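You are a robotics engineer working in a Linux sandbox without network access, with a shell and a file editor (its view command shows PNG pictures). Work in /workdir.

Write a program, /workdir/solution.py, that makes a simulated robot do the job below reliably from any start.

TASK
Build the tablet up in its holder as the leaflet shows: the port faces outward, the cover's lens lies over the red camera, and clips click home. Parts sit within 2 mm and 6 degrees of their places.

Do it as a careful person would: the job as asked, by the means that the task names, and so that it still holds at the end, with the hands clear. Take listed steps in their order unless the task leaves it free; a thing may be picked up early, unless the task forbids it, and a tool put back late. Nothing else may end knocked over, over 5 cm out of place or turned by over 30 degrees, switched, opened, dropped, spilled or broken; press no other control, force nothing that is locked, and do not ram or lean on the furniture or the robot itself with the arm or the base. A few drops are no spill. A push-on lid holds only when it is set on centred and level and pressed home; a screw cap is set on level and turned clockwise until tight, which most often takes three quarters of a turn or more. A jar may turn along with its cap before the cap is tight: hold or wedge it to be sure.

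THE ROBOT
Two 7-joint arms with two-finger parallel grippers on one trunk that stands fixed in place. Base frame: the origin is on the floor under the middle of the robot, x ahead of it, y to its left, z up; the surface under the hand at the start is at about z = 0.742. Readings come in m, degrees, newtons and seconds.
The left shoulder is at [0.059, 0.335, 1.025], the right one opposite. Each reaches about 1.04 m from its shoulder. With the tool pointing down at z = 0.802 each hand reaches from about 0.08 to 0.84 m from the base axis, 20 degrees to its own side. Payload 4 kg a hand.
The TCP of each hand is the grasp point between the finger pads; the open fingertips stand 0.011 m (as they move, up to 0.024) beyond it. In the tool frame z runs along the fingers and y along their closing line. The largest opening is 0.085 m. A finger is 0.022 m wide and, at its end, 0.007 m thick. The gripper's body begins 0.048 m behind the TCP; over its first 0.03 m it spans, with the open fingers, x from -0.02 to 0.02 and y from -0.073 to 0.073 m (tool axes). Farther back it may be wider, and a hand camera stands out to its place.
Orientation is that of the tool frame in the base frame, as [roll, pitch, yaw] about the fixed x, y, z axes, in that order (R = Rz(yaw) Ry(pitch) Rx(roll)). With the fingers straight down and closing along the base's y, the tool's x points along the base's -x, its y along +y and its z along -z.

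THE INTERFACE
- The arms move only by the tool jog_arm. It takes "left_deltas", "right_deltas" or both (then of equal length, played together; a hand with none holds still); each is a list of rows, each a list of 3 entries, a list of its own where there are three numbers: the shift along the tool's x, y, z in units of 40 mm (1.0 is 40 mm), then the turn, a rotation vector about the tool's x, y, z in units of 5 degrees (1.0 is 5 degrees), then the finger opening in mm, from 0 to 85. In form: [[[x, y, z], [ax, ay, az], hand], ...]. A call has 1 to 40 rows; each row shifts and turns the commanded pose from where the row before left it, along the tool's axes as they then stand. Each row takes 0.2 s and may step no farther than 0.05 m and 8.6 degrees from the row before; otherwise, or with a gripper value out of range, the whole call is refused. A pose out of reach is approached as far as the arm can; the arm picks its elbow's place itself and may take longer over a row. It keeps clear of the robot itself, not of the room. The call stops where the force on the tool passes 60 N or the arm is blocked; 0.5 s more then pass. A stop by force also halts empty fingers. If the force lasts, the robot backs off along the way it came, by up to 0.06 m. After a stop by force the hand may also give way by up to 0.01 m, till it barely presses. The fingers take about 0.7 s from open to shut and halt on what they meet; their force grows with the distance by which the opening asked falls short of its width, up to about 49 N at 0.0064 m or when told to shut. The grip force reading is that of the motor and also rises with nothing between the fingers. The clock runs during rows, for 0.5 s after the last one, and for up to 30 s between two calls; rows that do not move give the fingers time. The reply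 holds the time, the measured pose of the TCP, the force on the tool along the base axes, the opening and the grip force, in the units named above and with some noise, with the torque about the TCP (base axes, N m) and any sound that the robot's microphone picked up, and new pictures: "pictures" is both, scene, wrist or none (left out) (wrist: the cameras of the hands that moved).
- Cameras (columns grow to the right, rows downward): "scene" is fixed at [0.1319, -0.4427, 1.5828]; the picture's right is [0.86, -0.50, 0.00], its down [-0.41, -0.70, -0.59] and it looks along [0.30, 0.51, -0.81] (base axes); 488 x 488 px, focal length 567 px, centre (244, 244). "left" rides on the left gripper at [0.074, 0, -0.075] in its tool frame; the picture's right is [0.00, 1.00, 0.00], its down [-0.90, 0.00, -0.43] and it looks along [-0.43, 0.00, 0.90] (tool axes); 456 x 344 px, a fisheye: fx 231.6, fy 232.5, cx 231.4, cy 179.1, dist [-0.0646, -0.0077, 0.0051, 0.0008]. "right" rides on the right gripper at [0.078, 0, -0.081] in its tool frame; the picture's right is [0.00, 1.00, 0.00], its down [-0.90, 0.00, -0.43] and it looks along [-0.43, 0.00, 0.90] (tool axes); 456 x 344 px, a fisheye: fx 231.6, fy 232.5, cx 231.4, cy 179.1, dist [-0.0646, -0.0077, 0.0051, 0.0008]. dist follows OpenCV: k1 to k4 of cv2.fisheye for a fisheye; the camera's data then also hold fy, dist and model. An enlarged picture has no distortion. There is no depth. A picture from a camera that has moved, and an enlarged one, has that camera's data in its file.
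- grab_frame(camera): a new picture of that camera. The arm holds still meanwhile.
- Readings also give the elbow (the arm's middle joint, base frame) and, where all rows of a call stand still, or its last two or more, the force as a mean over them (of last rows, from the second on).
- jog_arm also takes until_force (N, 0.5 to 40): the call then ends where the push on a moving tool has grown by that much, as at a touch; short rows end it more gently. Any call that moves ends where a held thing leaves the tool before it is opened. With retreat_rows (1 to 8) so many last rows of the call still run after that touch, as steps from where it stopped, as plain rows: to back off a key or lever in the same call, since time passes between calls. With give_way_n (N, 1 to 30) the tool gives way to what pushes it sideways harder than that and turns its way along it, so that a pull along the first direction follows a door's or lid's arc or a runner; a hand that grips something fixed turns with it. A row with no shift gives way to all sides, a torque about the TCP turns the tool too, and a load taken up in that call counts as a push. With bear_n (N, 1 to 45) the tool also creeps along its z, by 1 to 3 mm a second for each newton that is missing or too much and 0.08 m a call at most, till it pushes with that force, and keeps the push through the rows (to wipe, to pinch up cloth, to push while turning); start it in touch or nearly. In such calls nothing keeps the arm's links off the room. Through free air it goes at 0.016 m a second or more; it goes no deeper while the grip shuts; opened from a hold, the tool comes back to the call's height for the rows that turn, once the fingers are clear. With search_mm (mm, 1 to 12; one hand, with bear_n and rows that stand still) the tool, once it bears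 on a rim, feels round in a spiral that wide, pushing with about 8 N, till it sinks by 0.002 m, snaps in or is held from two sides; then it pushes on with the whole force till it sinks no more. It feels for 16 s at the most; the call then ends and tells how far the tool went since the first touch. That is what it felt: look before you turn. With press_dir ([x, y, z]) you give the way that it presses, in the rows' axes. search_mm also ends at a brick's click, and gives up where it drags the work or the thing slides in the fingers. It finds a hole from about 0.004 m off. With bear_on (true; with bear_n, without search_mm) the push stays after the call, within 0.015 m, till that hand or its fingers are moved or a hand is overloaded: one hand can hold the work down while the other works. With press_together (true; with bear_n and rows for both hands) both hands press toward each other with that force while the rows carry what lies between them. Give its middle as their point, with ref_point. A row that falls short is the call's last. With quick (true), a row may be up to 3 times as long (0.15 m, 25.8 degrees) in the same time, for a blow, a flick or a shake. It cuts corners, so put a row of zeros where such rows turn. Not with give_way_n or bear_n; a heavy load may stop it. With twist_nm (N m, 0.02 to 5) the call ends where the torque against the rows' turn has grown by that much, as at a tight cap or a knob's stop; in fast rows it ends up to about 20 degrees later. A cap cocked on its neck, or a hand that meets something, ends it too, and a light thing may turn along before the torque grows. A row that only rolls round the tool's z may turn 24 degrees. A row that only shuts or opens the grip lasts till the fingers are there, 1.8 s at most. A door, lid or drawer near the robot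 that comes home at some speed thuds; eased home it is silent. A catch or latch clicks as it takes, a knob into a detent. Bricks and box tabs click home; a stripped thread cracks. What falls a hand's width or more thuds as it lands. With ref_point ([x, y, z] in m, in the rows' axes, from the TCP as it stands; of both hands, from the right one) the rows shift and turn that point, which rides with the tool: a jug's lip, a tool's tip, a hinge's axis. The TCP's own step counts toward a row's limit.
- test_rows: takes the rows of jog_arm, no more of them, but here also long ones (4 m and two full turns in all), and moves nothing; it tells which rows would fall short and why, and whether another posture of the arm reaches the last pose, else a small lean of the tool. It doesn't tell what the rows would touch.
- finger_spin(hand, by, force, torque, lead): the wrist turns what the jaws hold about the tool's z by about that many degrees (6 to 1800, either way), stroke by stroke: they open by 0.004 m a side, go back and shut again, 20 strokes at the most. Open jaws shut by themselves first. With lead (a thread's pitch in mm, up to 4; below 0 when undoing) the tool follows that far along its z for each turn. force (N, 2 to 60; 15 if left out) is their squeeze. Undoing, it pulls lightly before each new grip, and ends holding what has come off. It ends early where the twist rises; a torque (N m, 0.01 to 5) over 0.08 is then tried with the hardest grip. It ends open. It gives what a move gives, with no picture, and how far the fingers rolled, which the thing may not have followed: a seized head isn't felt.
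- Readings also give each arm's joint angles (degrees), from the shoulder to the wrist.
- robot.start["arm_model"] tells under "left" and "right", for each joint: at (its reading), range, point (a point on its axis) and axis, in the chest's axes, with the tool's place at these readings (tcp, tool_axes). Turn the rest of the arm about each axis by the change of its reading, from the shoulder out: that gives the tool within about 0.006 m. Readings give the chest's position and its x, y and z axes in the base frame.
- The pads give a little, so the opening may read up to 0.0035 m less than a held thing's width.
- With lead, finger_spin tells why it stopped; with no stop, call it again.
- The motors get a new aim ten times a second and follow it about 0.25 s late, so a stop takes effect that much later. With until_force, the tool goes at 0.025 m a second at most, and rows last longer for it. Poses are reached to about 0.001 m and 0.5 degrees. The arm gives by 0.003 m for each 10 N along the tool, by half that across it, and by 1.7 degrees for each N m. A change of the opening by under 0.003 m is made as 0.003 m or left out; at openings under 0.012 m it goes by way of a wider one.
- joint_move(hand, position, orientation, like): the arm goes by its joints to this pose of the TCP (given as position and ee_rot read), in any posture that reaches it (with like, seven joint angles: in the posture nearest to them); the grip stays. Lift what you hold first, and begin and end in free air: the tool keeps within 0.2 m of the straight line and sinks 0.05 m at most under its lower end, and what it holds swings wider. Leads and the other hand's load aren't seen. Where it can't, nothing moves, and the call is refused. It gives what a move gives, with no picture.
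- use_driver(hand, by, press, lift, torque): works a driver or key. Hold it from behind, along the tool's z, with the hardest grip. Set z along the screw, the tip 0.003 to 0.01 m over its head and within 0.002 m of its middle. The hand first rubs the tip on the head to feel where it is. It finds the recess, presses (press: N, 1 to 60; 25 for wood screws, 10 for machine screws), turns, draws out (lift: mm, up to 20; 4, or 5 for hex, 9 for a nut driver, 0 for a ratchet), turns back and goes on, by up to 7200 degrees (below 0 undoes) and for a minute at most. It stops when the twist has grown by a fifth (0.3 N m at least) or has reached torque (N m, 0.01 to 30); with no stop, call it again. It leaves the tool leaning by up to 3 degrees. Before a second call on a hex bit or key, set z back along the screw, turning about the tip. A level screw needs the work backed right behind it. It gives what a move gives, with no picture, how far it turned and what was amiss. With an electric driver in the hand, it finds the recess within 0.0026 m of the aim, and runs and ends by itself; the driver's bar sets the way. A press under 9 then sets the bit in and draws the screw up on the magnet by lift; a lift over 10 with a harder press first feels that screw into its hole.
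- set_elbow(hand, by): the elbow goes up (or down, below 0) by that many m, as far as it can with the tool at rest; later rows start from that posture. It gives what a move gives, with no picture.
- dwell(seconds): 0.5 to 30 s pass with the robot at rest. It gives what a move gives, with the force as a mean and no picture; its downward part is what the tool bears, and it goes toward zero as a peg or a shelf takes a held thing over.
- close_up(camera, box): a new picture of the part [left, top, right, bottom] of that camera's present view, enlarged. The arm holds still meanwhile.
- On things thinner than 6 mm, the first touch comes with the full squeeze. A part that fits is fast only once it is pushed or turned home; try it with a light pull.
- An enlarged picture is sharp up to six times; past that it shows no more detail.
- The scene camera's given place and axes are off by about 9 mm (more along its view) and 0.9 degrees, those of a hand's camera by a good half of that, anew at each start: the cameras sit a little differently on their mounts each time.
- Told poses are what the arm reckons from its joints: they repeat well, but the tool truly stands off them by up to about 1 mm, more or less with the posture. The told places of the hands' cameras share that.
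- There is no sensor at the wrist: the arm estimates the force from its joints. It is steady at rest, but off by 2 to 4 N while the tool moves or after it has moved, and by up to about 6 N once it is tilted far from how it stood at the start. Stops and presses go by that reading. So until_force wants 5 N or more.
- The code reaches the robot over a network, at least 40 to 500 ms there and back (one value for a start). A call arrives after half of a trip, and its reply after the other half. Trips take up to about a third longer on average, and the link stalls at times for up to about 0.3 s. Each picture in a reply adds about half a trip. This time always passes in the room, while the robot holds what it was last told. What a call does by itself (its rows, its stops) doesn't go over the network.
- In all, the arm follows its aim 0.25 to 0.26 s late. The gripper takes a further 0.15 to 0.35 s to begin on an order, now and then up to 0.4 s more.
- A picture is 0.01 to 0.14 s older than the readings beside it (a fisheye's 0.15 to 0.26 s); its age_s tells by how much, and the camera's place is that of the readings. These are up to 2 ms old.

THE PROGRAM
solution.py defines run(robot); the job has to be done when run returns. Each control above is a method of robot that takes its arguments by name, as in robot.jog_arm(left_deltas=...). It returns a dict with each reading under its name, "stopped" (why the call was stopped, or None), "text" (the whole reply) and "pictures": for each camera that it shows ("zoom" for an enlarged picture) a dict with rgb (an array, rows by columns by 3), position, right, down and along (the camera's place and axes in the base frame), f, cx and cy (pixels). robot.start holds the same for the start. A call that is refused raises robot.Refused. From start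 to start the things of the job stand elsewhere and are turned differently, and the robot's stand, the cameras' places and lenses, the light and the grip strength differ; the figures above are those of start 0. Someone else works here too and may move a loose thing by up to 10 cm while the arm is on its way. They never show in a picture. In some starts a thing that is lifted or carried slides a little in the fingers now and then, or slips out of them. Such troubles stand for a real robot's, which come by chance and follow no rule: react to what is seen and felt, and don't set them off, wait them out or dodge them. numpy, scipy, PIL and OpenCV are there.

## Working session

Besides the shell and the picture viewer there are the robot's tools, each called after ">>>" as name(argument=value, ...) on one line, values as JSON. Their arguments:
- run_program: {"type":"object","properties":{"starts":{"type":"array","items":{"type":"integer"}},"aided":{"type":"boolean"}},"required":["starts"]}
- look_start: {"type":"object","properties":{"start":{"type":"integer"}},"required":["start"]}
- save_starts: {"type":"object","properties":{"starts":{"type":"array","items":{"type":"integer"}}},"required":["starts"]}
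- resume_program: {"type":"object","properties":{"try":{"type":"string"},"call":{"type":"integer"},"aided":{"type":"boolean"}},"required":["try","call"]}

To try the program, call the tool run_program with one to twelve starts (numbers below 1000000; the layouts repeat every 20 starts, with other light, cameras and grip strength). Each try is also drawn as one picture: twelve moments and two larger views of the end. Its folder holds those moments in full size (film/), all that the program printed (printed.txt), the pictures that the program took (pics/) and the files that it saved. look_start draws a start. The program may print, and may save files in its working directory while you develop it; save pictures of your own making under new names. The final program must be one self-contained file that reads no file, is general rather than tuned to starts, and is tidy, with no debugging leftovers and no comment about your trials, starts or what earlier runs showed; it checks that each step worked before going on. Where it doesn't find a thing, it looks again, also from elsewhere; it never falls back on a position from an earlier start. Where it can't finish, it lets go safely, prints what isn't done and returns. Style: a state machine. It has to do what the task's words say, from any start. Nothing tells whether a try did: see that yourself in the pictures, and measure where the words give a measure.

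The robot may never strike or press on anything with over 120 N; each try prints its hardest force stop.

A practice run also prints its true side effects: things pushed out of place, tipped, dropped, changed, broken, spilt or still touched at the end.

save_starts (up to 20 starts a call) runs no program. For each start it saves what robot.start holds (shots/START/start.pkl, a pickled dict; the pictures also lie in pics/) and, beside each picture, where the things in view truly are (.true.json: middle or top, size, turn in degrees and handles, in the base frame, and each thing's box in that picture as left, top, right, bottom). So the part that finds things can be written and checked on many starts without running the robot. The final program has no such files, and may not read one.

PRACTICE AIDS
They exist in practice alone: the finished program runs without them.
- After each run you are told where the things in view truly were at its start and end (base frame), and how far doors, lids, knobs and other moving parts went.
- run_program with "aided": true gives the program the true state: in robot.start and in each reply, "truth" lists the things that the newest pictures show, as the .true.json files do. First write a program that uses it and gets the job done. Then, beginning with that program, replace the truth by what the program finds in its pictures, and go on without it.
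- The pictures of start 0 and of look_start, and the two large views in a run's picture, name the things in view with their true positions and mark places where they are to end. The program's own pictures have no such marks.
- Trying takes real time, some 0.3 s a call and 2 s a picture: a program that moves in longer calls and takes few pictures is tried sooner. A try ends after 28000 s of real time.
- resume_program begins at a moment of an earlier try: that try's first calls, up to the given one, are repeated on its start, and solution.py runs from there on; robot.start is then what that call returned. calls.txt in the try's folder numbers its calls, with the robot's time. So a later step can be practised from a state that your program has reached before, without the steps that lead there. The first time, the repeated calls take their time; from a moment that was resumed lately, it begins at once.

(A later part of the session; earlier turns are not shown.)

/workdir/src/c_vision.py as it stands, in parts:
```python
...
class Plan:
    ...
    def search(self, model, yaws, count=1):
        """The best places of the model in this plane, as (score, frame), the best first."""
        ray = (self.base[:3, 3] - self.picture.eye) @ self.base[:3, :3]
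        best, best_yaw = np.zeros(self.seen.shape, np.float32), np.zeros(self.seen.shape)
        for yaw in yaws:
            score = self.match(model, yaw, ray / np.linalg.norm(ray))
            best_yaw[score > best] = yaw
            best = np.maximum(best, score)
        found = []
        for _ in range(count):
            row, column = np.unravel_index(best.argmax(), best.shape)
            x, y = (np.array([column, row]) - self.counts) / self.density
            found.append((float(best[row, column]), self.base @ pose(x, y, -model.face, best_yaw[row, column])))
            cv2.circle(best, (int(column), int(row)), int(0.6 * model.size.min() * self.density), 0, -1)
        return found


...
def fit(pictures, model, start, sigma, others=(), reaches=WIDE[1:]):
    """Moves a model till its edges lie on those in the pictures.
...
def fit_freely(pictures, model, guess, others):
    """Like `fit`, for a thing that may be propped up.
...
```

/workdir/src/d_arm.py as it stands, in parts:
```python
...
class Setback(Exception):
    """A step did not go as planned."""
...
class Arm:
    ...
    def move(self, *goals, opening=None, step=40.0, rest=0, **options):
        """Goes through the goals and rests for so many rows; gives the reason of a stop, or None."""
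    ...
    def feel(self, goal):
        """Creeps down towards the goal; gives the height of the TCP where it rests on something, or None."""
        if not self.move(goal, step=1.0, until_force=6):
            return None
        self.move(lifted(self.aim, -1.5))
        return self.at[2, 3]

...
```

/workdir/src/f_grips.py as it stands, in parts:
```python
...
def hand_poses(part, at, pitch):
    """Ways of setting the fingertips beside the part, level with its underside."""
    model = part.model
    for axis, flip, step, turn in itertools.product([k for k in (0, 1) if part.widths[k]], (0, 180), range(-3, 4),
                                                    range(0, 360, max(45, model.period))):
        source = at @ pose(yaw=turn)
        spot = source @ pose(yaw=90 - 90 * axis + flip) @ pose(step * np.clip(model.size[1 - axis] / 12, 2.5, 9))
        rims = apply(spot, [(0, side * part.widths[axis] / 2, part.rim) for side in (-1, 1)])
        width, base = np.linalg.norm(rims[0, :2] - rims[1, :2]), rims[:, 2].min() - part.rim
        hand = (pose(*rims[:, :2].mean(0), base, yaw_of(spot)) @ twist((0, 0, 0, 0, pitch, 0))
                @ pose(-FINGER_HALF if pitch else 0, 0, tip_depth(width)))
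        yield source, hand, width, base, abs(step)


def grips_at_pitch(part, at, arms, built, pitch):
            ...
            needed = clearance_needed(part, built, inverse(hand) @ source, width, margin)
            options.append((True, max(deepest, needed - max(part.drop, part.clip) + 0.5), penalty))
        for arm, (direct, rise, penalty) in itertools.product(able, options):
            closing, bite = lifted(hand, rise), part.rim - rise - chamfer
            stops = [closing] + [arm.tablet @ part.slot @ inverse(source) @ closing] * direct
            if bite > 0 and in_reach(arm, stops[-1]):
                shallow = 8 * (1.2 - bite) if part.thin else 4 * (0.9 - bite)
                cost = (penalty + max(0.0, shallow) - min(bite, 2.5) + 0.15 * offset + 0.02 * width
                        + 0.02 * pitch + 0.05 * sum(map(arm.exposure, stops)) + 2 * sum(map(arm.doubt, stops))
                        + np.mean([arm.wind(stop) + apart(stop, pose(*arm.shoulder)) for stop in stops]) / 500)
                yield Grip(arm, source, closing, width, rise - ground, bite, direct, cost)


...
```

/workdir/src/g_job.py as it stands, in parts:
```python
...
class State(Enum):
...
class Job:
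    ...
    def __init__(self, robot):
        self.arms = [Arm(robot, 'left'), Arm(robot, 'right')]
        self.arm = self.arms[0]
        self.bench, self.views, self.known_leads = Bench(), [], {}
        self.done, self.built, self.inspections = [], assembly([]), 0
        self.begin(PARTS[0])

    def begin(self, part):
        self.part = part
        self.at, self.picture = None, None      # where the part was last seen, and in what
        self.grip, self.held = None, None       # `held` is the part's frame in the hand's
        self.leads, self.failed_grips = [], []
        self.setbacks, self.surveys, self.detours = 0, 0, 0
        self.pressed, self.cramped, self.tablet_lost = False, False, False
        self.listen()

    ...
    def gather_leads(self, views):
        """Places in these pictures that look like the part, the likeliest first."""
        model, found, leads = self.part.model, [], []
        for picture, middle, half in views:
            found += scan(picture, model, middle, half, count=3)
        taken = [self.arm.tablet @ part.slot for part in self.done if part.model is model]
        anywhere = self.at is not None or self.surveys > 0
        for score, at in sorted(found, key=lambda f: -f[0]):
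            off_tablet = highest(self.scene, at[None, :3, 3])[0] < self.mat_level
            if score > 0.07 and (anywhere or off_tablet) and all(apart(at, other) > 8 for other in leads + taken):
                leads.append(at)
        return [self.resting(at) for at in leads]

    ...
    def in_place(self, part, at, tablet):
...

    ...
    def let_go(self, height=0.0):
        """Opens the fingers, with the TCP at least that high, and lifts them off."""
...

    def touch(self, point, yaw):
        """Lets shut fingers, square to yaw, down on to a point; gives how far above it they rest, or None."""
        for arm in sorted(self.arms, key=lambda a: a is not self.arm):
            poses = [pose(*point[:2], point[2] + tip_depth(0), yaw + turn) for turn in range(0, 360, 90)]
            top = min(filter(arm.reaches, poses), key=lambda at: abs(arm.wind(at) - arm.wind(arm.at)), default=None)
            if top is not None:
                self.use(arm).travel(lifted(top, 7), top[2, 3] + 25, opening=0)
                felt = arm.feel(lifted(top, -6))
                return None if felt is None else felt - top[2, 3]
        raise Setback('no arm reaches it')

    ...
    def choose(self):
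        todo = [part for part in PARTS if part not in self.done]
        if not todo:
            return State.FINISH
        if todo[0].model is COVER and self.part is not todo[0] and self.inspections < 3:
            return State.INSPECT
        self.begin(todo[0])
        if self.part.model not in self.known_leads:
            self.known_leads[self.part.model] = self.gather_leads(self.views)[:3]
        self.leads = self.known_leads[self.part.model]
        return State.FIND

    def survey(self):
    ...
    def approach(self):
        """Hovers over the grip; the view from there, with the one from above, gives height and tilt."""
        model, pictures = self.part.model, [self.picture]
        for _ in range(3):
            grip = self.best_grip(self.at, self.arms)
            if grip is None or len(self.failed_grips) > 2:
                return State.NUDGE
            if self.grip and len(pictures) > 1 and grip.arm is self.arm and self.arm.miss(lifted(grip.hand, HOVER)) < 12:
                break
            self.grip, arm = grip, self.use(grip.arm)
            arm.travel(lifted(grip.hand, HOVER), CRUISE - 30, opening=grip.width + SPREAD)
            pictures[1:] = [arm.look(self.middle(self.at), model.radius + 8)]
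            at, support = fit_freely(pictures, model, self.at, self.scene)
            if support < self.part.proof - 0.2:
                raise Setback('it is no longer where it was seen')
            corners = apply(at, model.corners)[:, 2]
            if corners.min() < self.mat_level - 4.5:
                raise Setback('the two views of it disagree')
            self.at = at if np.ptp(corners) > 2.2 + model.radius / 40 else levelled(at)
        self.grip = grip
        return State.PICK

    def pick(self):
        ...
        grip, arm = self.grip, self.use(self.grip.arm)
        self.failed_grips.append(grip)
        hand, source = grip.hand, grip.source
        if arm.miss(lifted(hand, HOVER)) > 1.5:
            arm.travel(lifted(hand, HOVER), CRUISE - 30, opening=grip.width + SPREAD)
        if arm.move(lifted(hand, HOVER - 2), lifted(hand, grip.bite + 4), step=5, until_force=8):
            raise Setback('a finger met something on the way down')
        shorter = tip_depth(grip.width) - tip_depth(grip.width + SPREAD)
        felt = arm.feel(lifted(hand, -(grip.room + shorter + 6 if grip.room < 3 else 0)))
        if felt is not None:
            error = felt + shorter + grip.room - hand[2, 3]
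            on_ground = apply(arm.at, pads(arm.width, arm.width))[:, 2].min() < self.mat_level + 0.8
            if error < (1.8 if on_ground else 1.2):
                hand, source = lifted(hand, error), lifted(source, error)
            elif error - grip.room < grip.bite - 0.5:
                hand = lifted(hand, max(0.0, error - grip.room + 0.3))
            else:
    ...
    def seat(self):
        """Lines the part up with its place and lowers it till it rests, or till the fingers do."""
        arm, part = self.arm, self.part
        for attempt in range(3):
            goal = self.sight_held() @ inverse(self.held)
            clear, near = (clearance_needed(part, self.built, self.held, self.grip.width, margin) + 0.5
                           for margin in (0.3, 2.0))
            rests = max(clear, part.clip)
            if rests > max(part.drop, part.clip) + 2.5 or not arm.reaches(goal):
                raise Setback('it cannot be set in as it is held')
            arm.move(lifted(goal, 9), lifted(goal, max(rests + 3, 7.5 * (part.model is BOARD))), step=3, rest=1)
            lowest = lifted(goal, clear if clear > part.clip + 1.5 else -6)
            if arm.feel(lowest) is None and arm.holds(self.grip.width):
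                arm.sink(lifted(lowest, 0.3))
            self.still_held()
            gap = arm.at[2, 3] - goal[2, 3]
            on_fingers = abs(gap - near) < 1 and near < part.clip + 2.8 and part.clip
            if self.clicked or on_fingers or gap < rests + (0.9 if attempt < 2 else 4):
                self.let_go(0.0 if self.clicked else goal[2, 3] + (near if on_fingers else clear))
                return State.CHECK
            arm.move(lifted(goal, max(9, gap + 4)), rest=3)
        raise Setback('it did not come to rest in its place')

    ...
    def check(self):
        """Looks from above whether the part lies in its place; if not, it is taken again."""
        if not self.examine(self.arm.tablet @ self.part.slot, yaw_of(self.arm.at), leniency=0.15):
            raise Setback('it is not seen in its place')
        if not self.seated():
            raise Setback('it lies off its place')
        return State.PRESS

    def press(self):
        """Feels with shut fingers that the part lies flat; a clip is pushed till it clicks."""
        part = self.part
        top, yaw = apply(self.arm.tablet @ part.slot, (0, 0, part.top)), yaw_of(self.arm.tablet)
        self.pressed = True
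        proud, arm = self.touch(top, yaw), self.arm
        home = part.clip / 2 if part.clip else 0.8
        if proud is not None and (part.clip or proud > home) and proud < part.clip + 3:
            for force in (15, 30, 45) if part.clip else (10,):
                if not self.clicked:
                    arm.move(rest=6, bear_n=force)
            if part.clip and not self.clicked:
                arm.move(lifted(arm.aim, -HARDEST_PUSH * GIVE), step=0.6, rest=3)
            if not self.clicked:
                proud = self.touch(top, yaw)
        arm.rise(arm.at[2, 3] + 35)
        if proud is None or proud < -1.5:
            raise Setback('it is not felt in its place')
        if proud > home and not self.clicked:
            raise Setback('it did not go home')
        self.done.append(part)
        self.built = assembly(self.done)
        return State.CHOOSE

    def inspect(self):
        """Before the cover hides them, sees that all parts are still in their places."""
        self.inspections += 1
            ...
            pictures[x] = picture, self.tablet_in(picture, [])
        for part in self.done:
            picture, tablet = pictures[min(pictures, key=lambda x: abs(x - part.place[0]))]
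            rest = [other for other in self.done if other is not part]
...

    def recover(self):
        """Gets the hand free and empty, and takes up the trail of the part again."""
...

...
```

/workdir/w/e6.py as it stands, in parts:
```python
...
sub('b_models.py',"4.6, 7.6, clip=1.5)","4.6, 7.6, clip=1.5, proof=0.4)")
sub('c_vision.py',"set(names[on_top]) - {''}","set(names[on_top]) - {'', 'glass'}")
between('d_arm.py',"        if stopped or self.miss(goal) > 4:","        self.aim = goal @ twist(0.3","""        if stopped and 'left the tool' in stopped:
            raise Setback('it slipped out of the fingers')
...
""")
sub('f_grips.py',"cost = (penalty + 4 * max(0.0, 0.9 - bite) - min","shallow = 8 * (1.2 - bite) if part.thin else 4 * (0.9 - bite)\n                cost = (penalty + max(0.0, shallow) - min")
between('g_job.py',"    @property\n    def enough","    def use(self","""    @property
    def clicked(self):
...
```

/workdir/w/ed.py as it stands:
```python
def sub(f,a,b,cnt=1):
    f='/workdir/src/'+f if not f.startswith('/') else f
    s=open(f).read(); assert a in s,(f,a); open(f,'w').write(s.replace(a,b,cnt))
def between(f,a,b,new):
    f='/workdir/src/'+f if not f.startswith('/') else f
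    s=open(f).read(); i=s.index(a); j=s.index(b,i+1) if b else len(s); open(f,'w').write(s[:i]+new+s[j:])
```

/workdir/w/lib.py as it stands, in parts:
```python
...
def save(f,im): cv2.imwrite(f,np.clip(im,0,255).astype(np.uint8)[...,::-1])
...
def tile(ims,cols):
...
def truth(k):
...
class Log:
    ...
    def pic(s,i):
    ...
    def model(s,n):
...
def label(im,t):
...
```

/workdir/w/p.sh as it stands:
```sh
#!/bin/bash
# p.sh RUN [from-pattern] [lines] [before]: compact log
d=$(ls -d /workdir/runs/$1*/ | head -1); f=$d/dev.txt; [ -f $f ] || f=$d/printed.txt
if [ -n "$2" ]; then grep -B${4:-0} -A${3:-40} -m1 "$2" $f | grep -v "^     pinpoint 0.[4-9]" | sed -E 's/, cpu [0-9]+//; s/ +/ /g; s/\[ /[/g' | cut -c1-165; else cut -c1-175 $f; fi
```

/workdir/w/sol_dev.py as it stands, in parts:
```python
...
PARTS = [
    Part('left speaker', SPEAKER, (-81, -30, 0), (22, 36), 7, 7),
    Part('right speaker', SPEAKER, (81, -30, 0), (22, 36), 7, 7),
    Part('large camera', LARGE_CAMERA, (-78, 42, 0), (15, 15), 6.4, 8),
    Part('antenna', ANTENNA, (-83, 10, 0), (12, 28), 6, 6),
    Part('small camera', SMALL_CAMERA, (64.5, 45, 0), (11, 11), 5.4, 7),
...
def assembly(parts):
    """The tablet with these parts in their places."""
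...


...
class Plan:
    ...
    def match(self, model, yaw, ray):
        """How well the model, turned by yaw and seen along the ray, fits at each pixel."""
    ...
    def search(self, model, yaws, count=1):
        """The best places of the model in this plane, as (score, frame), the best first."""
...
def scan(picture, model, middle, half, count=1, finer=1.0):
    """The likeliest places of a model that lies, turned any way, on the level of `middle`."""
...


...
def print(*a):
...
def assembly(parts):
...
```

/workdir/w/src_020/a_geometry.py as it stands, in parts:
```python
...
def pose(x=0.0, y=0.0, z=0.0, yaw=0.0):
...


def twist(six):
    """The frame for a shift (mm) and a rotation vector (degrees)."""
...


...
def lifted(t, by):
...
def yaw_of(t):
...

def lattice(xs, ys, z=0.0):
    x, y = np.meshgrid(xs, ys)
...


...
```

```bash
cd /workdir && grep -c TOUCH runs/027*/dev.txt; grep -E "JOLT|STOP" runs/027*/dev.txt | head; for m in A B C; do grep "TOUCH $m" runs/027*/dev.txt | awk '{printf "%.1f ",$5} END {print ""}'; done; grep TOUCH runs/027*/dev.txt | head -4; grep -h -A1 "^PRESS small camera" runs/02[0-4]*/dev.txt | grep -v "^PRESS\|^--" | cut -c1-100
```

```text
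120
TOUCH C 0.2 0.7 784.5 [np.float64(0.0), np.float64(0.0), np.float64(1.4), np.float64(0.0), np.float64(0.0)] JOLT
TOUCH A 0.1 -0.4 784.5 [np.float64(0.0), np.float64(0.0), np.float64(1.4), np.float64(0.0), np.float64(0.0)] JOLT
TOUCH A -0.4 -0.8 784.5999999999999 [np.float64(0.0), np.float64(0.0), np.float64(1.4), np.float64(0.0), np.float64(0.0)] JOLT
TOUCH C 0.5 -0.3 784.6999999999999 [np.float64(1.0), np.float64(2.0), np.float64(2.0), np.float64(0.0), np.float64(1.0)] JOLT
TOUCH B 0.5 0.7 784.4 [np.float64(0.0), np.float64(1.0), np.float64(1.4), np.float64(0.0), np.float64(0.0)] JOLT
TOUCH C -0.6 -0.0 784.5 [np.float64(0.0), np.float64(1.0), np.float64(1.4), np.float64(0.0), np.float64(0.0)] JOLT
784.3 784.6 784.3 784.5 784.4 784.5 784.5 784.5 784.3 784.6 784.6 784.5 784.7 784.4 784.3 784.4 784.6 784.3 784.4 784.5 784.5 784.5 784.4 784.4 784.4 784.6 784.6 784.5 784.6 784.5 784.6 784.5 784.4 784.5 784.5 784.5 784.6 784.2 784.6 784.5 
784.4 784.4 784.4 784.4 784.4 784.3 784.4 784.3 784.7 784.5 784.3 784.4 784.4 784.3 784.4 784.5 784.5 784.6 784.5 784.3 784.5 784.6 784.5 784.4 784.4 784.5 784.5 784.6 784.3 784.4 784.5 784.4 784.6 784.5 784.5 784.3 784.4 784.4 784.5 784.5 
784.7 784.6 784.6 784.5 784.5 784.5 784.6 784.5 784.7 784.7 784.7 784.5 784.8 784.7 784.5 784.8 784.7 784.6 784.6 784.6 784.5 784.7 784.8 784.8 784.6 784.6 784.7 784.6 784.5 784.7 784.5 784.8 784.4 784.7 784.6 784.5 784.5 784.5 784.8 784.7 
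TOUCH A 0.0 0.7 784.3 [np.float64(0.0), np.float64(0.0), np.float64(1.0), np.float64(0.0), np.float64(0.0)] 
TOUCH B -0.6 0.7 784.4 [np.float64(0.0), np.float64(0.0), np.float64(0.0), np.float64(0.0), np.float64(0.0)] 
TOUCH C -0.3 -0.1 784.6999999999999 [np.float64(0.0), np.float64(0.0), np.float64(1.0), np.float64(0.0), np.float64(0.0)] 
TOUCH A 0.5 -0.1 784.5999999999999 [np.float64(0.0), np.float64(0.0), np.float64(0.0), np.float64(0.0), np.float64(0.0)] 
     feel 784.5 tips 760.6 rel [0.2  0.23 5.88] [-0.6, -1.0, 5.7]
     feel 784.0 tips 760.1 rel [0.34 0.26 5.84] [-0.3, 2.0, 1.0]
     feel 784.8 tips 760.9 rel [ 0.91 -0.6   6.04] [-0.5, -1.5, 4.1]
   [180] STOP stopped in row 1 (right hand): the force on the tool passed its limit at 60 N (the rea
     feel 786.2 tips 762.3 rel [0.36 0.59 6.23] [0.4, -0.6, 3.2]
     feel 784.7 tips 760.8 rel [ 0.52 -0.42  6.12] [-1.8, 0.4, 5.3]
     feel 784.7 tips 760.8 rel [0.38 0.07 6.36] [-0.4, 0.0, 1.7]
     feel 784.8 tips 760.9 rel [-0.31  0.01  6.05] [-1.4, 1.0, 4.1]
     feel 784.6 tips 760.7 rel [ 0.13 -0.9   5.91] [1.7, 1.2, 3.4]
     feel 784.9 tips 761.0 rel [0.19 0.14 5.76] [0.0, 0.8, 4.1]
```

```bash
cd /workdir && echo "bear 10:"; grep -c "bear 10" runs/02[0-4]*/dev.txt | tr '\n' ' '; echo; python3 - <<'E'
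import glob,re,collections
G=collections.defaultdict(list)
for f in sorted(glob.glob('/workdir/runs/02[124]_*/dev.txt')):
    st=None
    for l in open(f):
        if re.match('[A-Z_]+ ',l): st=l.split(' [')[0]
        elif st and st.startswith('SEAT') and l.strip().startswith('feel'):
            z=float(re.search(r'rel \[(.*?)\]',l).group(1).split()[2])
            G[st[5:]].append('N' if 'None' in l else '%.1f'%(z-6))
for k,v in G.items(): print(k,' '.join(v))
E
w/p.sh 024_start10 "^FIND small camera" 62 | grep -v "^RECOVER"
```

```text
bear 10:
runs/022_start1/dev.txt:0 runs/022_start2/dev.txt:0 runs/022_start5/dev.txt:0 runs/022_start6/dev.txt:0 runs/023_start1/dev.txt:0 runs/024_start10/dev.txt:0 runs/024_start11/dev.txt:0 runs/024_start12/dev.txt:0 runs/024_start7/dev.txt:0 runs/024_start8/dev.txt:0 runs/024_start9/dev.txt:0 
left speaker 0.5 0.6 0.6 0.4 0.5 0.4 0.3 N N 0.5 0.0 N
right speaker 0.4 0.1 0.5 N 0.5 2.8 1.9 0.5 0.3 0.2 0.3 0.2 N
large camera 3.0 1.2 0.7 0.7 0.6 0.4 1.0 0.8 0.5 0.7 0.2
antenna 0.0 0.2 0.0 -0.2 0.2 0.4 0.1 0.4 0.3 -0.0
small camera 0.3 0.0 2.9 0.7 -0.2 0.5 0.6 0.5 0.3 -0.1 -0.1
port board 0.1 0.2 0.5 0.4 0.0 0.2 0.5 0.2 0.4 2.3 0.0
vibration motor -0.0 0.4 0.4 -0.1 0.0 0.1 0.8 0.1 -0.1 0.8
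main board N N N N N N N N N
modem 1.7 1.8 2.0 2.1 1.6 1.9 1.9 1.5 1.4
card reader 1.9 1.5 1.9 2.0 2.1 1.6 2.1 1.5 1.5
shield can 2.2 2.2 2.0 2.3 1.8 2.2 2.2 0.4 1.7
left battery -0.4 -0.1 -0.2 2.0 -0.3 -0.3 0.1 0.8 -0.2 0.0
right battery -0.2 -0.2 0.4 0.0 -0.3 1.3 1.5 1.5 -0.2 -0.3 0.1
left bridge 1.5 1.4 1.4 1.7 1.4 1.6 1.9 1.3 2.9
right bridge 1.4 3.4 3.3 3.4 1.4 1.6 1.5 1.7 1.4 1.5 2.6 2.6 2.7
cover 0.5 0.9 1.0 1.3 1.0 1.2 0.9 0.9
pen -0.0 0.2 -0.8 0.4 -1.3 0.6 0.2 -0.2 0.5
FIND small camera [call 173, 428 s]
 #45 fit_freely SMALL_CAMERA q=0.87 [724.09 14.24 742.34] yaw 40.3 tilt 0.1 d [0. -0.06 0.02 0.1 0.02 -1.87]
APPROACH small camera [call 178, 444 s]
 #46 fit_freely SMALL_CAMERA q=0.39 [724.13 14.39 744.2 ] yaw 40.2 tilt 0.2 d [0.12 0.09 1.86 0.14 -0. -0.07]
PICK small camera [call 180, 450 s]
 grip right hand [718.22 9.39 773.76] yaw -140 rel [-0. -7.74 29.57 19.61 19.61 -88.44] w 11.0 room 3.0 bite 1.6 True cost 1.27 expo 0
 feel None tips 749.2 rel [0.38 0.21 -0.46] [-0.2, 0.6, 1.3]
 fingers 6.0 -> 5.2, 0 N [0.6, 0.3, 2.8]
 fingers 14.5 -> 14.0, 0 N [0.4, 0.9, 1.0]
small camera, pick: the fingers did not close on it
FIND small camera [call 188, 466 s]
 #47 fit_freely SMALL_CAMERA q=0.92 [726.32 12.59 743.29] yaw 47.9 tilt 0.1 d [-0.06 -0.04 -0. 0.03 -0.05 0.71]
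APPROACH small camera [call 192, 479 s]
 #48 fit_freely SMALL_CAMERA q=0.91 [726.36 12.65 744.29] yaw 47.8 tilt 0.1 d [0.07 0.01 1. -0. -0.02 -0.07]
PICK small camera [call 194, 484 s]
 grip left hand [720.63 17.85 773.35] yaw 138 rel [0. -7.74 29.06 19.61 19.61 -88.44] w 11.0 room 2.5 bite 2.2 True cost 1.89 expo 0
 feel None tips 744.8 rel [-0.03 0.15 4.14] [-2.3, 3.3, 5.8]
 fingers 6.0 -> 5.2, 0 N [-0.6, 2.4, -1.0]
 fingers 14.5 -> 14.0, 0 N [-0.5, 2.1, -1.0]
small camera, pick: the fingers did not close on it
FIND small camera [call 201, 501 s]
 #49 fit_freely SMALL_CAMERA q=0.90 [726.06 12.5 742.32] yaw 48.3 tilt 0.0 d [0.03 0.02 0. 0.03 -0.01 1.18]
APPROACH small camera [call 203, 505 s]
 #50 fit_freely SMALL_CAMERA q=0.46 [725.82 12.71 739.82] yaw 47.8 tilt 0.3 d [-0.01 0.32 -2.5 0.28 0.15 -0.52]
PICK small camera [call 207, 517 s]
 grip right hand [730.69 18.09 768.88] yaw -132 rel [0. 7.26 29.06 19.61 19.61 -88.44] w 11.0 room 2.5 bite 2.2 True cost 1.79 expo 0
 feel 770.1 tips 746.0 rel [0.41 0.01 9.8 ] [-1.2, -0.5, 4.0]
 fingers 6.0 -> 6.4, 0 N [-0.6, -0.5, 1.4]
 fingers 14.5 -> 14.4, 0 N [-0.8, 0.0, 1.2]
small camera, pick: the fingers did not close on it
RELOCATE small camera [call 216, 536 s]
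 #51 fit built q=0.61 [622.09 -60.24 754.75] yaw -90.1 tilt 0.0 d [1.09 -0.89 0.15 -0. -0.01 0.08]
FIND small camera [call 218, 540 s]
 #52 fit_freely SMALL_CAMERA q=0.93 [724.13 9.96 743.29] yaw 73.4 tilt 0.1 d [-0.09 0.07 -0.01 0.03 -0.04 -1.01]
APPROACH small camera [call 222, 555 s]
NUDGE small camera [call 222, 555 s]
small camera, nudge: no arm reaches it
FIND small camera [call 222, 555 s]
 #53 fit_freely SMALL_CAMERA q=0.91 [724.97 11.85 742.34] yaw 73.3 tilt 0.1 d [-0.05 0.1 0.02 0.08 0.06 -1.13]
APPROACH small camera [call 226, 569 s]
 #54 fit_freely SMALL_CAMERA q=0.81 [724.84 11.99 744.36] yaw 72.9 tilt 0.3 d [0.1 0.17 2.02 -0.17 0.22 -0.33]
PICK small camera [call 228, 575 s]
 grip right hand [727.19 19.65 772.9 ] yaw -107 rel [0. -8.01 28.53 -9.81 9.81 89.61] w 11.0 room 2.6 bite 1.7 True cost 0.48 expo 0
 feel 769.6 tips 745.5 rel [0.61 -0.25 5.34] [1.1, 0.2, 3.5]
 fingers 6.0 -> 10.8, 23 N [2.1, 1.0, -0.9]
CARRY small camera [call 235, 590 s]
SEAT small camera [call 236, 595 s]
 #55 fit SMALL_CAMERA q=0.87 [667.59 -124.2 767.51] yaw -91.8 tilt 0.7 d [-0.44 0.24 -0.03 0.63 0.22 -1.59]
 #56 fit built q=0.77 [620.98 -59.19 755.11] yaw -90.3 tilt 0.0 d [-1.05 -1.11 0.01 0.01 -0. -0.17]
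 feel 783.6 tips 759.5 rel [0.67 0.29 6.47] [1.0, 0.8, 5.2]
 fingers 14.5 -> 14.0, 0 N [0.5, 0.3, 1.9]
CHECK small camera [call 243, 606 s]
 #57 fit_freely SMALL_CAMERA q=0.78 [666.27 -123.81 755.11] yaw 0.1 tilt 0.2 d [-0.01 0.06 0.01 0.16 -0.16 0.13]
```

```bash
cd /workdir && w/p.sh 024_start12 "^FIND modem" 40 | grep -v "^RECOVER"; w/p.sh 024_start8 "^CHOOSE cover" 30
```

```text
FIND modem [call 256, 635 s]
 #67 fit_freely MODEM q=0.95 [364.03 90.26 741.63] yaw 29.9 tilt 0.2 d [-0.04 -0.08 -0.04 0.02 -0.17 0.27]
APPROACH modem [call 258, 642 s]
 #68 fit_freely MODEM q=0.87 [364.11 90.23 741.27] yaw 29.8 tilt 0.7 d [0.05 -0.06 -0.36 0.03 -0.49 -0.14]
PICK modem [call 260, 647 s]
 grip left hand [364.11 90.23 766.42] yaw 30 rel [0. 0. 25.14 0. 0. 180. ] w 13.0 room 1.0 bite 2.0 True cost -0.50 expo 0
 feel 766.1 tips 742.1 rel [0.69 -0.23 6.79] [0.5, 0.0, 3.7]
 fingers 8.0 -> 7.2, 0 N [0.5, 0.0, 3.5]
 fingers 16.5 -> 16.0, 0 N [1.0, -0.1, -1.0]
modem, pick: the fingers did not close on it
FIND modem [call 268, 662 s]
 #69 fit_freely MODEM q=0.92 [362.47 95.79 741.63] yaw 29.0 tilt 0.2 d [-0.01 -0.04 -0.04 0.17 -0. -0.63]
APPROACH modem [call 270, 667 s]
 #70 fit_freely MODEM q=0.91 [362.34 95.99 738.9 ] yaw 29.0 tilt 0.4 d [-0.01 0.23 -2.73 0.22 -0.11 -0.03]
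PICK modem [call 272, 674 s]
 grip left hand [368.9 99.63 764.04] yaw 29 rel [-7.5 0. 25.14 0. 0. 180. ] w 13.0 room 1.0 bite 2.0 True cost -0.06 expo 0
 feel 766.0 tips 742.0 rel [0.6 -0.33 9.07] [1.6, -1.5, 2.1]
modem, pick: a finger met something beside it
FIND modem [call 277, 684 s]
 #71 fit_freely MODEM q=1.00 [362.07 95.74 741.63] yaw 29.1 tilt 0.3 d [0.04 0.1 -0.04 0.3 0.01 -0.58]
APPROACH modem [call 279, 689 s]
 #72 fit_freely MODEM q=0.90 [362.2 95.9 740.15] yaw 29.0 tilt 0.5 d [0.19 0.08 -1.48 0.24 0.03 -0.06]
PICK modem [call 281, 694 s]
 grip left hand [362.2 95.9 764.6] yaw 119 rel [0. 0. 24.45 0. 0. 90. ] w 18.0 room 0.4 bite 2.6 False cost 1.95 expo 0
 feel 765.7 tips 741.9 rel [0.6 -0.3 7.73] [0.3, 1.0, 2.1]
 fingers 13.0 -> 17.9, 32 N [0.7, 0.4, -0.5]
SET_ASIDE modem [call 287, 705 s]
 feel 767.9 tips 743.8 rel [0.95 -0.1 10.01] [-0.2, 1.4, 1.1]
 fingers 21.5 -> 22.1, 0 N [0.6, 0.3, -1.0]
FIND modem [call 292, 718 s]
 #73 fit_freely MODEM q=0.75 [536.15 -120.13 741.63] yaw 73.6 tilt 0.2 d [0.32 -0.11 -0.04 0.14 -0.12 -1.28]
APPROACH modem [call 294, 723 s]
 #74 fit_freely MODEM q=0.73 [536.17 -120.12 741.74] yaw 74.2 tilt 0.4 d [0.02 -0.01 0.11 0.24 -0.09 0.6 ]
PICK modem [call 296, 728 s]
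 grip left hand [536.17 -120.12 766.88] yaw 74 rel [0. 0. 25.14 0. 0. 180. ] w 13.0 room 1.0 bite 2.0 True cost -0.18 expo 0
CHOOSE cover [call 501, 1115 s]
 leads [(613.0, 304.0, 742.0, 0), (615.0, 226.0, 742.0, 0), (459.0, -324.0, 742.0, 91), (621.0, 384.0, 742.0, -1)]
FIND cover [call 501, 1115 s]
 #137 fit_freely COVER q=0.97 [611.99 303.2 740.71] yaw 0.1 tilt 0.4 d [0.07 0.49 1.7 0.41 -0.01 0.09]
APPROACH cover [call 503, 1144 s]
 #138 fit_freely COVER q=0.97 [611.87 303.1 740.92] yaw 0.1 tilt 0.1 d [-0.13 -0.09 0.21 -0.32 -0.09 -0.01]
PICK cover [call 505, 1163 s]
 grip left hand [611.87 303.1 775.95] yaw 0 rel [0. 0. 35.03 0. 0. 0. ] w 28.0 room 11.5 bite 9.0 True cost -0.48 expo 0
 feel None tips 753.0 rel [-0.07 -0.1 0.15] [1.8, 1.0, 0.8]
 fingers 23.0 -> 28.1, 24 N [1.6, -0.2, 0.3]
CARRY cover [call 510, 1173 s]
SEAT cover [call 511, 1181 s]
 #139 fit COVER q=0.94 [618.68 88.27 769.94] yaw -90.3 tilt 0.4 d [0.01 -0.11 0.52 -0.28 -0.37 0.05]
 #140 fit built q=1.00 [619.62 90.96 753.67] yaw -89.9 tilt 0.1 d [-1.42 0.49 -0.14 0. -0.07 0.05]
 feel 792.3 tips 768.8 rel [0.05 -0.36 6.87] [1.5, 0.3, 3.9]
 fingers 31.5 -> 31.3, 0 N [1.8, 0.0, 1.4]
CHECK cover [call 517, 1190 s]
 #141 fit_freely COVER q=0.92 [619.67 90.4 756.98] yaw -90.2 tilt 0.1 d [0.47 0.54 0.17 0.09 0.04 0.19]
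 #142 fit built q=0.98 [619.91 90.56 754.37] yaw -89.9 tilt 0.0 d [-1.03 0.78 0.56 0.02 0.01 0.1 ]
 offset cover [0.16 -0.25 -0.39 0.08 0.03 -0.28]
PRESS cover [call 519, 1192 s]
 feel 803.5 tips 779.6 rel [-0.04 -0.35 6.81] [-0.2, 0.0, 5.8]
 bear 15 z 803.4 [-3.2, 1.2, 15.4]
 bear 30 z 803.2 [-7.2, 2.8, 30.3]
 [525] heard: snap snap
 bear 45 z 802.0 [-13.0, 6.2, 45.0]
CHOOSE cover [call 527, 1224 s]
 leads [(602.0, -239.0, 742.0, 12), (702.0, -288.0, 742.0, 85), (706.0, -300.0, 742.0, 101), (554.0, -204.0, 742.0, 0), (672.0, -214.0, 742.0, 170)]
FIND pen [call 527, 1224 s]
```

```bash
cd /workdir/w && python3 v.py 024_start12 6 280 67-72 && cp a.png b.png && python3 v.py 024_start10 6 280 45-50 && python3 -c "
import cv2,numpy as np
cv2.imwrite('a.png',np.vstack([cv2.imread('b.png'),cv2.imread('a.png')]))"; python3 - <<'E'
import glob,re
import numpy as np
# two-view height of small parts against the felt ground
out=[]
for f in sorted(glob.glob('/workdir/runs/02[124]_*/dev.txt')):
    st=None
    for l in open(f):
        if re.match('[A-Z_]+ ',l): st=l.split(' [')[0]
        elif st and st.startswith('APPROACH') and 'fit_freely' in l:
            m=re.search(r'fit_freely (\w+) q=([\d.]+) \[(.*?)\]',l); name,q,p=m.group(1),float(m.group(2)),list(map(float,m.group(3).split()))
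        elif st and st.startswith('PICK') and l.strip().startswith('grip'): pitched=bool(re.search(r'19\.6|9\.8|2[15]\.\d+ +-?\d',l.split('rel')[1].split(']')[0][-22:]))
        elif st and st.startswith('PICK') and l.strip().startswith('feel') and 'None' not in l and name not in('BOARD','COVER'):
            t=float(re.search(r'tips ([\d.]+)',l).group(1))
            if t<744: out.append((p[2]-t,name,q,f[14:26]))
d=np.array([o[0] for o in out]); print(len(d),np.percentile(d,[1,5,25,50,75,95,99]).round(2)); print([(round(o[0],1),*o[1:]) for o in out if abs(o[0])>1.3])
E
```

```text
147 [-2.13 -1.85 -0.44 -0.01  0.32  0.7   1.03]
[(-1.9, 'READER', 0.95, '022_start2/d'), (-1.5, 'SHIELD', 0.63, '022_start5/d'), (-1.6, 'BRIDGE', 0.97, '022_start5/d'), (-2.3, 'ANTENNA', 0.76, '024_start10/'), (-1.9, 'MOTOR', 0.88, '024_start11/'), (-1.9, 'MODEM', 0.9, '024_start11/'), (-1.9, 'BATTERY', 0.95, '024_start11/'), (-1.6, 'PEN', 0.76, '024_start11/'), (-1.5, 'PORT', 0.55, '024_start12/'), (-3.1, 'MODEM', 0.91, '024_start12/'), (-1.8, 'MODEM', 0.9, '024_start12/'), (-1.5, 'SHIELD', 0.77, '024_start12/'), (-1.9, 'LARGE_CAMERA', 0.85, '024_start7/d'), (-1.9, 'SHIELD', 0.64, '024_start8/d')]
```

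View /workdir/w/a.png

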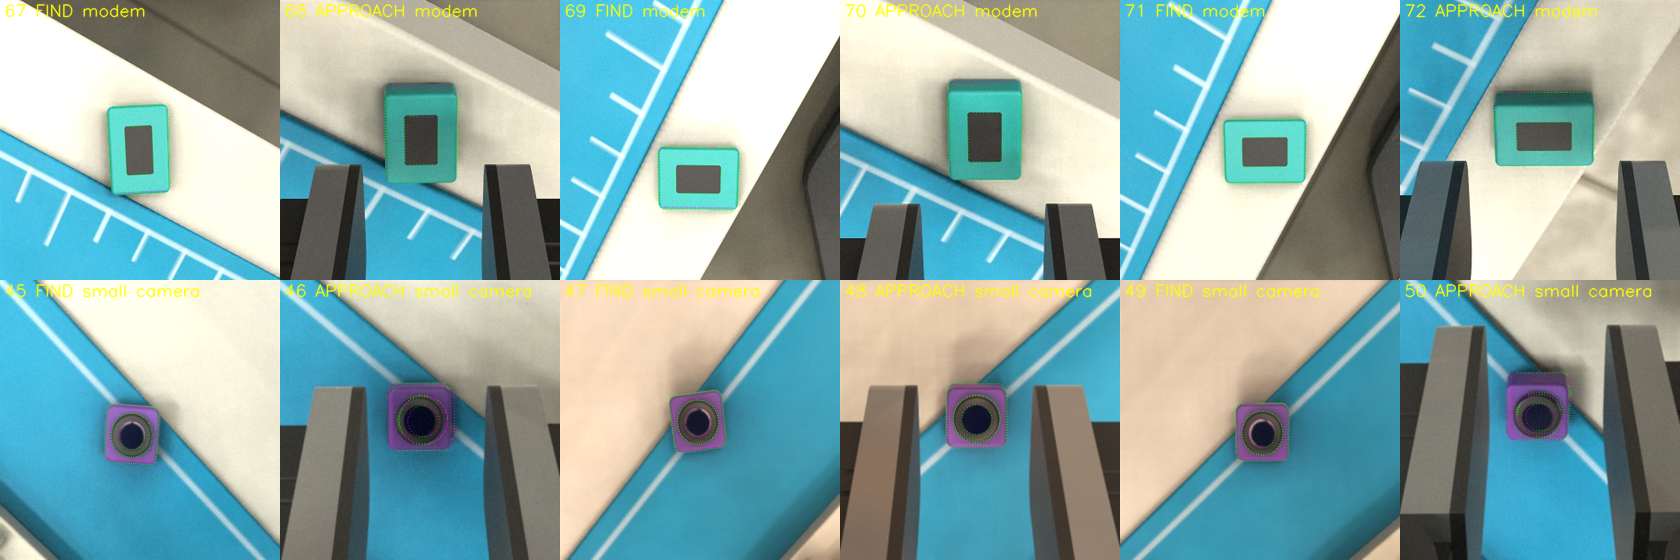

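```bash
cd /workdir && python3 - <<'E'
import sys; sys.path.insert(0,'w')
from ed import *
sub('d_arm.py','''        if not self.move(goal, step=1.0, until_force=6):
            return None
        self.move(lifted(self.aim, -1.5))
''','''        if not self.move(goal, step=1.0, until_force=6) and self.at[2, 3] < goal[2, 3] + 2.5:
            return None
        self.move(lifted(self.aim, self.at[2, 3] - self.aim[2, 3] - 1.5))
''')
f='f_grips.py'
sub(f,'''        hand = (pose(*rims[:, :2].mean(0), base, yaw_of(spot)) @ twist((0, 0, 0, 0, pitch, 0))
''','''        hand = (pose(*rims[:, :2].mean(0), base, yaw_of(spot)) @ twist((2 if pitch else 0, 0, 0, 0, pitch, 0))
''')
sub(f,"+ 0.02 * pitch +","+ (0.02 if part.thin else 0.08) * pitch +")
f='g_job.py'
sub(f,"self.pressed, self.cramped, self.tablet_lost = False, False, False","self.sunk, self.pressed, self.cramped, self.tablet_lost = False, False, False, False")
sub(f,"self.done, self.built, self.inspections = [], assembly([]), 0","self.done, self.built = [], assembly([])\n        self.shaken, self.inspections = [], 0      # `shaken` are parts that have left their places again")
sub(f,'''        self.begin(todo[0])
        if self.part.model''','''        self.begin(todo[0])
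        if self.part in self.shaken:
            self.at = self.arm.tablet @ self.part.slot
            self.leads = [self.at]
            return State.FIND
        if self.part.model''')
sub(f,'''            at, support = fit_freely(pictures, model, self.at, self.scene)
            if support < self.part.proof - 0.2:''','''            rays = [unit(picture.eye - self.at[:3, 3]) for picture in pictures]
            alike = rays[0] @ rays[1] > np.cos(np.radians(18)) and model.radius < 30
            at, support = fit_freely(pictures[1:] if alike else pictures, model, self.at, self.scene)
            if support < self.part.proof - 0.2:''')
sub('a_geometry.py','def lattice(','def unit(vector):\n    return vector / np.linalg.norm(vector)\n\n\ndef lattice(')
sub('c_vision.py','score = self.match(model, yaw, ray / np.linalg.norm(ray))','score = self.match(model, yaw, unit(ray))')
sub(f,"if grip.room < 3 else 0","if grip.room < 4.5 else 0")
sub(f,'''                self.let_go(0.0 if self.clicked''','''                self.sunk = self.clicked or gap < 1.1 and not part.clip
                self.let_go(0.0 if self.clicked''')
sub(f,'''            raise Setback('it lies off its place')
        return State.PRESS
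''','''            raise Setback('it lies off its place')
        return self.accept() if self.sunk else State.PRESS
''')
sub(f,'''        self.done.append(part)
        self.built = assembly(self.done)
        return State.CHOOSE
''','''        return self.accept()
''')
sub(f,'''    def touch(self, point, yaw):''','''    def accept(self):
        self.done.append(self.part)
        self.built = assembly(self.done)
        return State.CHOOSE

    def touch(self, point, yaw):''')
between(f,'''        for part in self.done:
            picture, tablet = pictures[''','''    def recover(self):''','''        self.shaken = []
        for part in self.done:
            picture, tablet = pictures[min(pictures, key=lambda x: abs(x - part.place[0]))]
            rest = assembly([other for other in self.done if other is not part])
            at, support = fit([picture], part.model, tablet @ part.slot, (1.5, 1.5, 0.1, 1, 1, 3), [(rest, tablet)])
            if support < 0.4 or not self.in_place(part, at, tablet):
                print(f'{part.name}: no longer seen in its place')
                self.shaken.append(part)
        self.done = [part for part in self.done if part not in self.shaken]
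        self.built = assembly(self.done)
        self.begin(next(part for part in PARTS if part not in self.done))
        return State.CHOOSE

''')
E
w/p.sh 024_start8 "^FIND pen" 22; cd w; python3 -c "
from lib import *
print([(n,a[:3,3],yaw_of(a),t) for n,a,t in truth(8) if n=='PEN'])
L=Log('024_start8')
save('a.png',tile([label(cv2.resize(L.pic(i).data['rgb'],(400,400)),str(m[:2])) for i,m,h in L.L['views']][:0] or [label(cv2.resize(L.pic(i).data['rgb'],(400,400)),'p%d'%i) for i in range(15,23)],4))"
```

```text
FIND pen [call 527, 1224 s]
 pinpoint 0.22
 #143 fit_freely PEN q=0.24 [607.58 -240.27 748.13] yaw 9.6 tilt 10.4 d [2.51 -0.46 3.12 -0. 10.41 -0.05]
 leads [(604.0, -240.0, 742.0, 12), (702.0, -288.0, 742.0, 85), (646.0, -241.0, 742.0, 170)]
 pinpoint 0.25
 #144 fit_freely PEN q=0.25 [607.79 -240.28 748.93] yaw 9.5 tilt 10.2 d [3.43 -0.66 3.68 0. 10.17 -0.13]
 pinpoint 0.25
 #145 fit_freely PEN q=0.29 [705.1 -297.21 742.31] yaw 90.5 tilt 3.7 d [-2.21 -0.09 0.06 0. 3.71 0.11]
 pinpoint 0.24
 #146 fit_freely PEN q=0.21 [704.81 -295.92 743.66] yaw 90.8 tilt 0.9 d [-0.22 -0.5 1.65 0. -0.88 1.13]
 pinpoint 0.26
 #147 fit_freely PEN q=0.23 [704.79 -295.56 743.69] yaw 90.9 tilt 0.4 d [-0.56 -0.2 1.68 0. -0.39 0.47]
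SURVEY pen [call 541, 1269 s]
 leads [(491.0, 108.0, 742.0, 124), (602.0, -239.0, 742.0, 12), (708.0, -300.0, 742.0, 101), (702.0, -288.0, 742.0, 85), (602.0, -351.0, 742.0, 167)]
FIND pen [call 566, 1314 s]
 pinpoint 0.32
 #148 fit_freely PEN q=0.79 [491.57 105.95 742.17] yaw 125.1 tilt 0.0 d [0.09 0.36 -2.84 0. 0.02 0.39]
APPROACH pen [call 568, 1329 s]
 #149 fit_freely PEN q=0.65 [491.63 106.06 742.45] yaw 125.1 tilt 0.0 d [0.05 -0.12 0.27 0. -0.02 0. ]
PICK pen [call 570, 1335 s]
 grip left hand [491.63 106.06 766.97] yaw 125 rel [0. 0. 24.52 0. 0. 180. ] w 7.6 room 0.4 bite 2.7 True cost -1.02 expo 0
 feel 765.8 tips 741.7 rel [0.07 -0.16 5.21] [0.2, 1.5, 4.5]
 fingers 2.6 -> 8.0, 37 N [0.6, 0.7, 1.6]
[]
```

View /workdir/w/a.png

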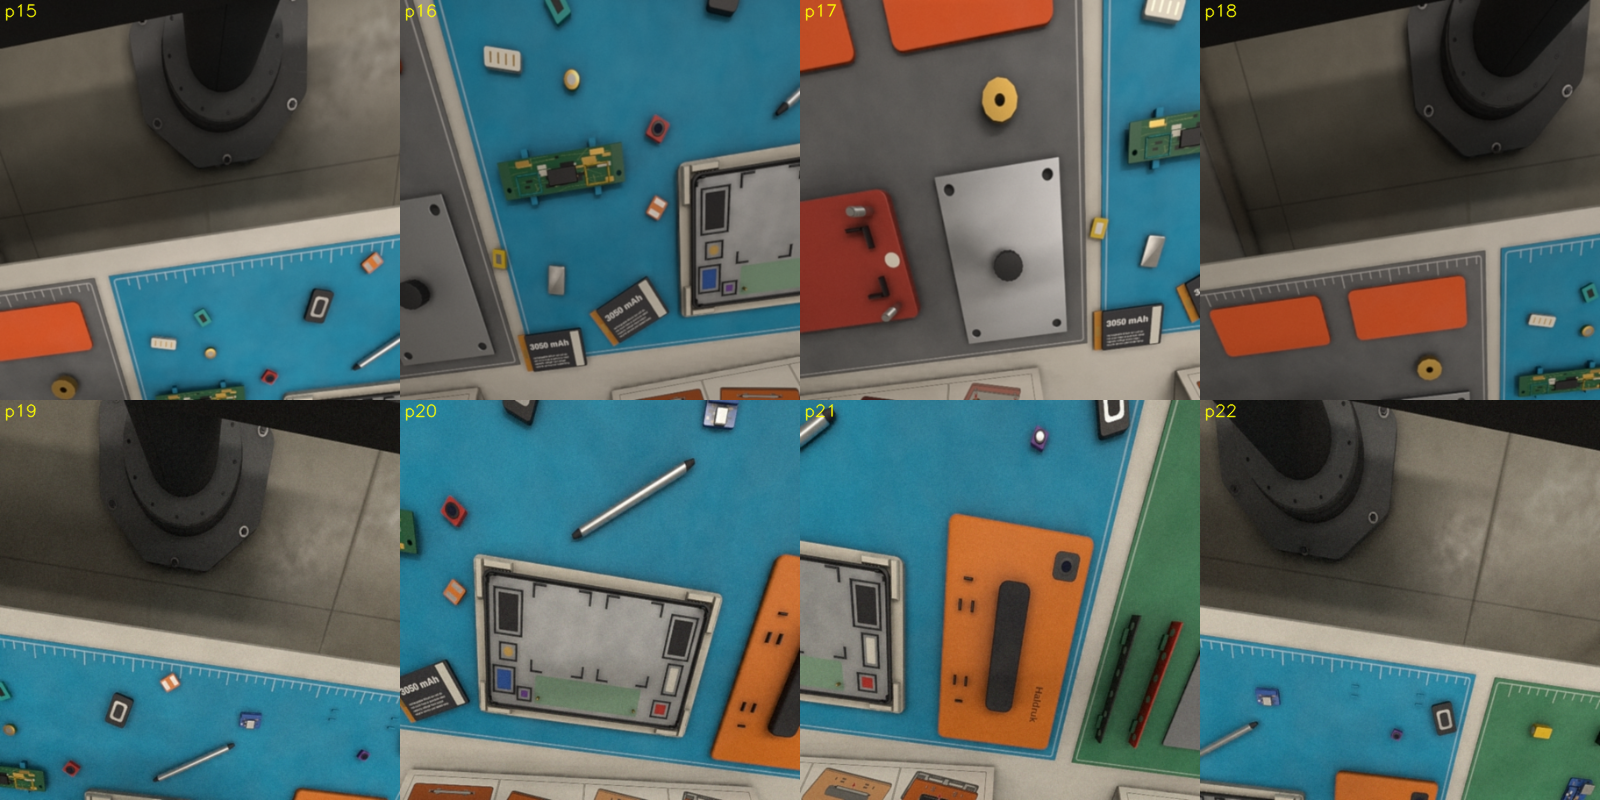

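```bash
cd /workdir && python3 - <<'E'
import sys; sys.path.insert(0,'w')
from ed import *
sub('g_job.py',"found += scan(picture, model, middle, half, count=3)","found += scan(picture, model, middle, half + model.radius / 2, count=3)")
E
cat w/t16.py; grep -h -B1 "fit_freely PEN" runs/024*/dev.txt | grep -v "^--\|^[A-Z]" | paste - - | grep pinpoint | awk '{print $2,$6}' | tr '\n' ';'; echo; python3 - <<'E'
import glob,re,collections
G=collections.defaultdict(list)
for f in sorted(glob.glob('/workdir/runs/02[24]_*/dev.txt')):
    pp=None;st=None
    for l in open(f):
        if re.match('[A-Z_]+ ',l): st=l.split()[0]
        if 'pinpoint' in l: pp=float(l.split()[1])
        m=re.search(r'fit_freely (\w+) q=([\d.]+)',l)
        if m and st in('FIND','CHECK') and pp is not None: G[m.group(1)].append((float(m.group(2)),pp)); pp=None
for k,v in G.items():
    good=sorted(p for q,p in v if q>=0.5); qs=sorted(q for q,p in v if p>=0.25)
    print(k,len(v),'low scores of good fits',good[:5],'low q of good scores',qs[:6])
E
```

```text
# lead ranking on the first survey of logged runs: true scores against the best false one
from lib import *
import sys,re
PENS={3:(514,342),0:(372,119),4:(349,376)}
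names=sys.argv[1].split(',')
for run in sys.argv[2:]:
    L=Log(run); k=int(run.split('start')[1])%20
    last=max(max(h['pics']) for h in L.shots if h['tag'].startswith('SET_UP'))
    tiles=[(x,y*s) for s in (-1,1) for x,y in SURVEY_TILES[0]]
    T=truth(k); txt=open(L.dir+'/printed.txt').read()
    for n in names:
        m=globals()[n]; t=time.time(); found=[]
        for i,(x,y) in enumerate(tiles): found+=scan(L.pic(last+1+i),m,np.array([x,y,742.]),150,count=3)
        tr=[a[:2,3] for nn,a,_ in T if nn==n]+([np.array(PENS[k])] if n=='PEN' and k in PENS else [])
        tol=35 if n=='PEN' else 9
        good=[max([s for s,a in found if np.linalg.norm(a[:2,3]-p)<tol],default=0) for p in tr]
        bad=sorted([(round(s,2),*a[:2,3].round().astype(int).tolist()) for s,a in found if all(np.linalg.norm(a[:2,3]-p)>(tol+m.radius) for p in tr)],reverse=True)[:2]
        print(run[-6:],n,np.round(good,2),bad,'%.1fs'%(time.time()-t))
0.40 q=0.88;fit_freely 99.49;fit_freely -58.45;0.41 q=0.72;0.41 q=0.88;fit_freely 294.16;fit_freely 90.82;fit_freely 607.58;fit_freely 607.79;fit_freely 705.1;fit_freely 704.81;fit_freely 704.79;0.45 q=0.76;0.42 q=0.82;fit_freely 396.81;
SPEAKER 57 low scores of good fits [0.73, 0.77, 0.79, 0.8, 0.81] low q of good scores [0.63, 0.64, 0.65, 0.68, 0.71, 0.75]
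LARGE_CAMERA 49 low scores of good fits [0.6, 0.71, 0.71, 0.73, 0.73] low q of good scores [0.35, 0.36, 0.36, 0.36, 0.38, 0.4]
ANTENNA 20 low scores of good fits [0.66, 0.7, 0.71, 0.73, 0.74] low q of good scores [0.68, 0.72, 0.84, 0.92, 0.98, 0.99]
SMALL_CAMERA 26 low scores of good fits [0.66, 0.66, 0.68, 0.7, 0.73] low q of good scores [0.78, 0.78, 0.79, 0.8, 0.81, 0.81]
PORT 21 low scores of good fits [0.44, 0.47, 0.48, 0.5, 0.52] low q of good scores [0.59, 0.6, 0.63, 0.64, 0.66, 0.67]
MOTOR 23 low scores of good fits [0.76, 0.76, 0.77, 0.77, 0.77] low q of good scores [0.21, 0.23, 0.78, 0.85, 0.86, 0.88]
BOARD 31 low scores of good fits [0.36, 0.37, 0.37, 0.37, 0.38] low q of good scores [0.54, 0.55, 0.55, 0.57, 0.57, 0.6]
MODEM 24 low scores of good fits [0.69, 0.71, 0.72, 0.72, 0.73] low q of good scores [0.75, 0.86, 0.86, 0.86, 0.86, 0.87]
READER 19 low scores of good fits [0.67, 0.77, 0.79, 0.83, 0.83] low q of good scores [0.82, 0.86, 0.9, 0.95, 0.95, 0.95]
SHIELD 20 low scores of good fits [0.61, 0.68, 0.68, 0.71, 0.71] low q of good scores [0.59, 0.64, 0.65, 0.65, 0.7, 0.72]
BATTERY 38 low scores of good fits [0.61, 0.67, 0.67, 0.68, 0.72] low q of good scores [0.79, 0.8, 0.8, 0.83, 0.83, 0.83]
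BRIDGE 37 low scores of good fits [0.64, 0.67, 0.68, 0.69, 0.7] low q of good scores [0.82, 0.86, 0.87, 0.9, 0.91, 0.91]
COVER 16 low scores of good fits [0.74, 0.76, 0.76, 0.77, 0.78] low q of good scores [0.89, 0.89, 0.92, 0.92, 0.92, 0.93]
PEN 23 low scores of good fits [0.32, 0.4, 0.41, 0.41, 0.42] low q of good scores [0.23, 0.25, 0.29, 0.35, 0.46, 0.51]
```

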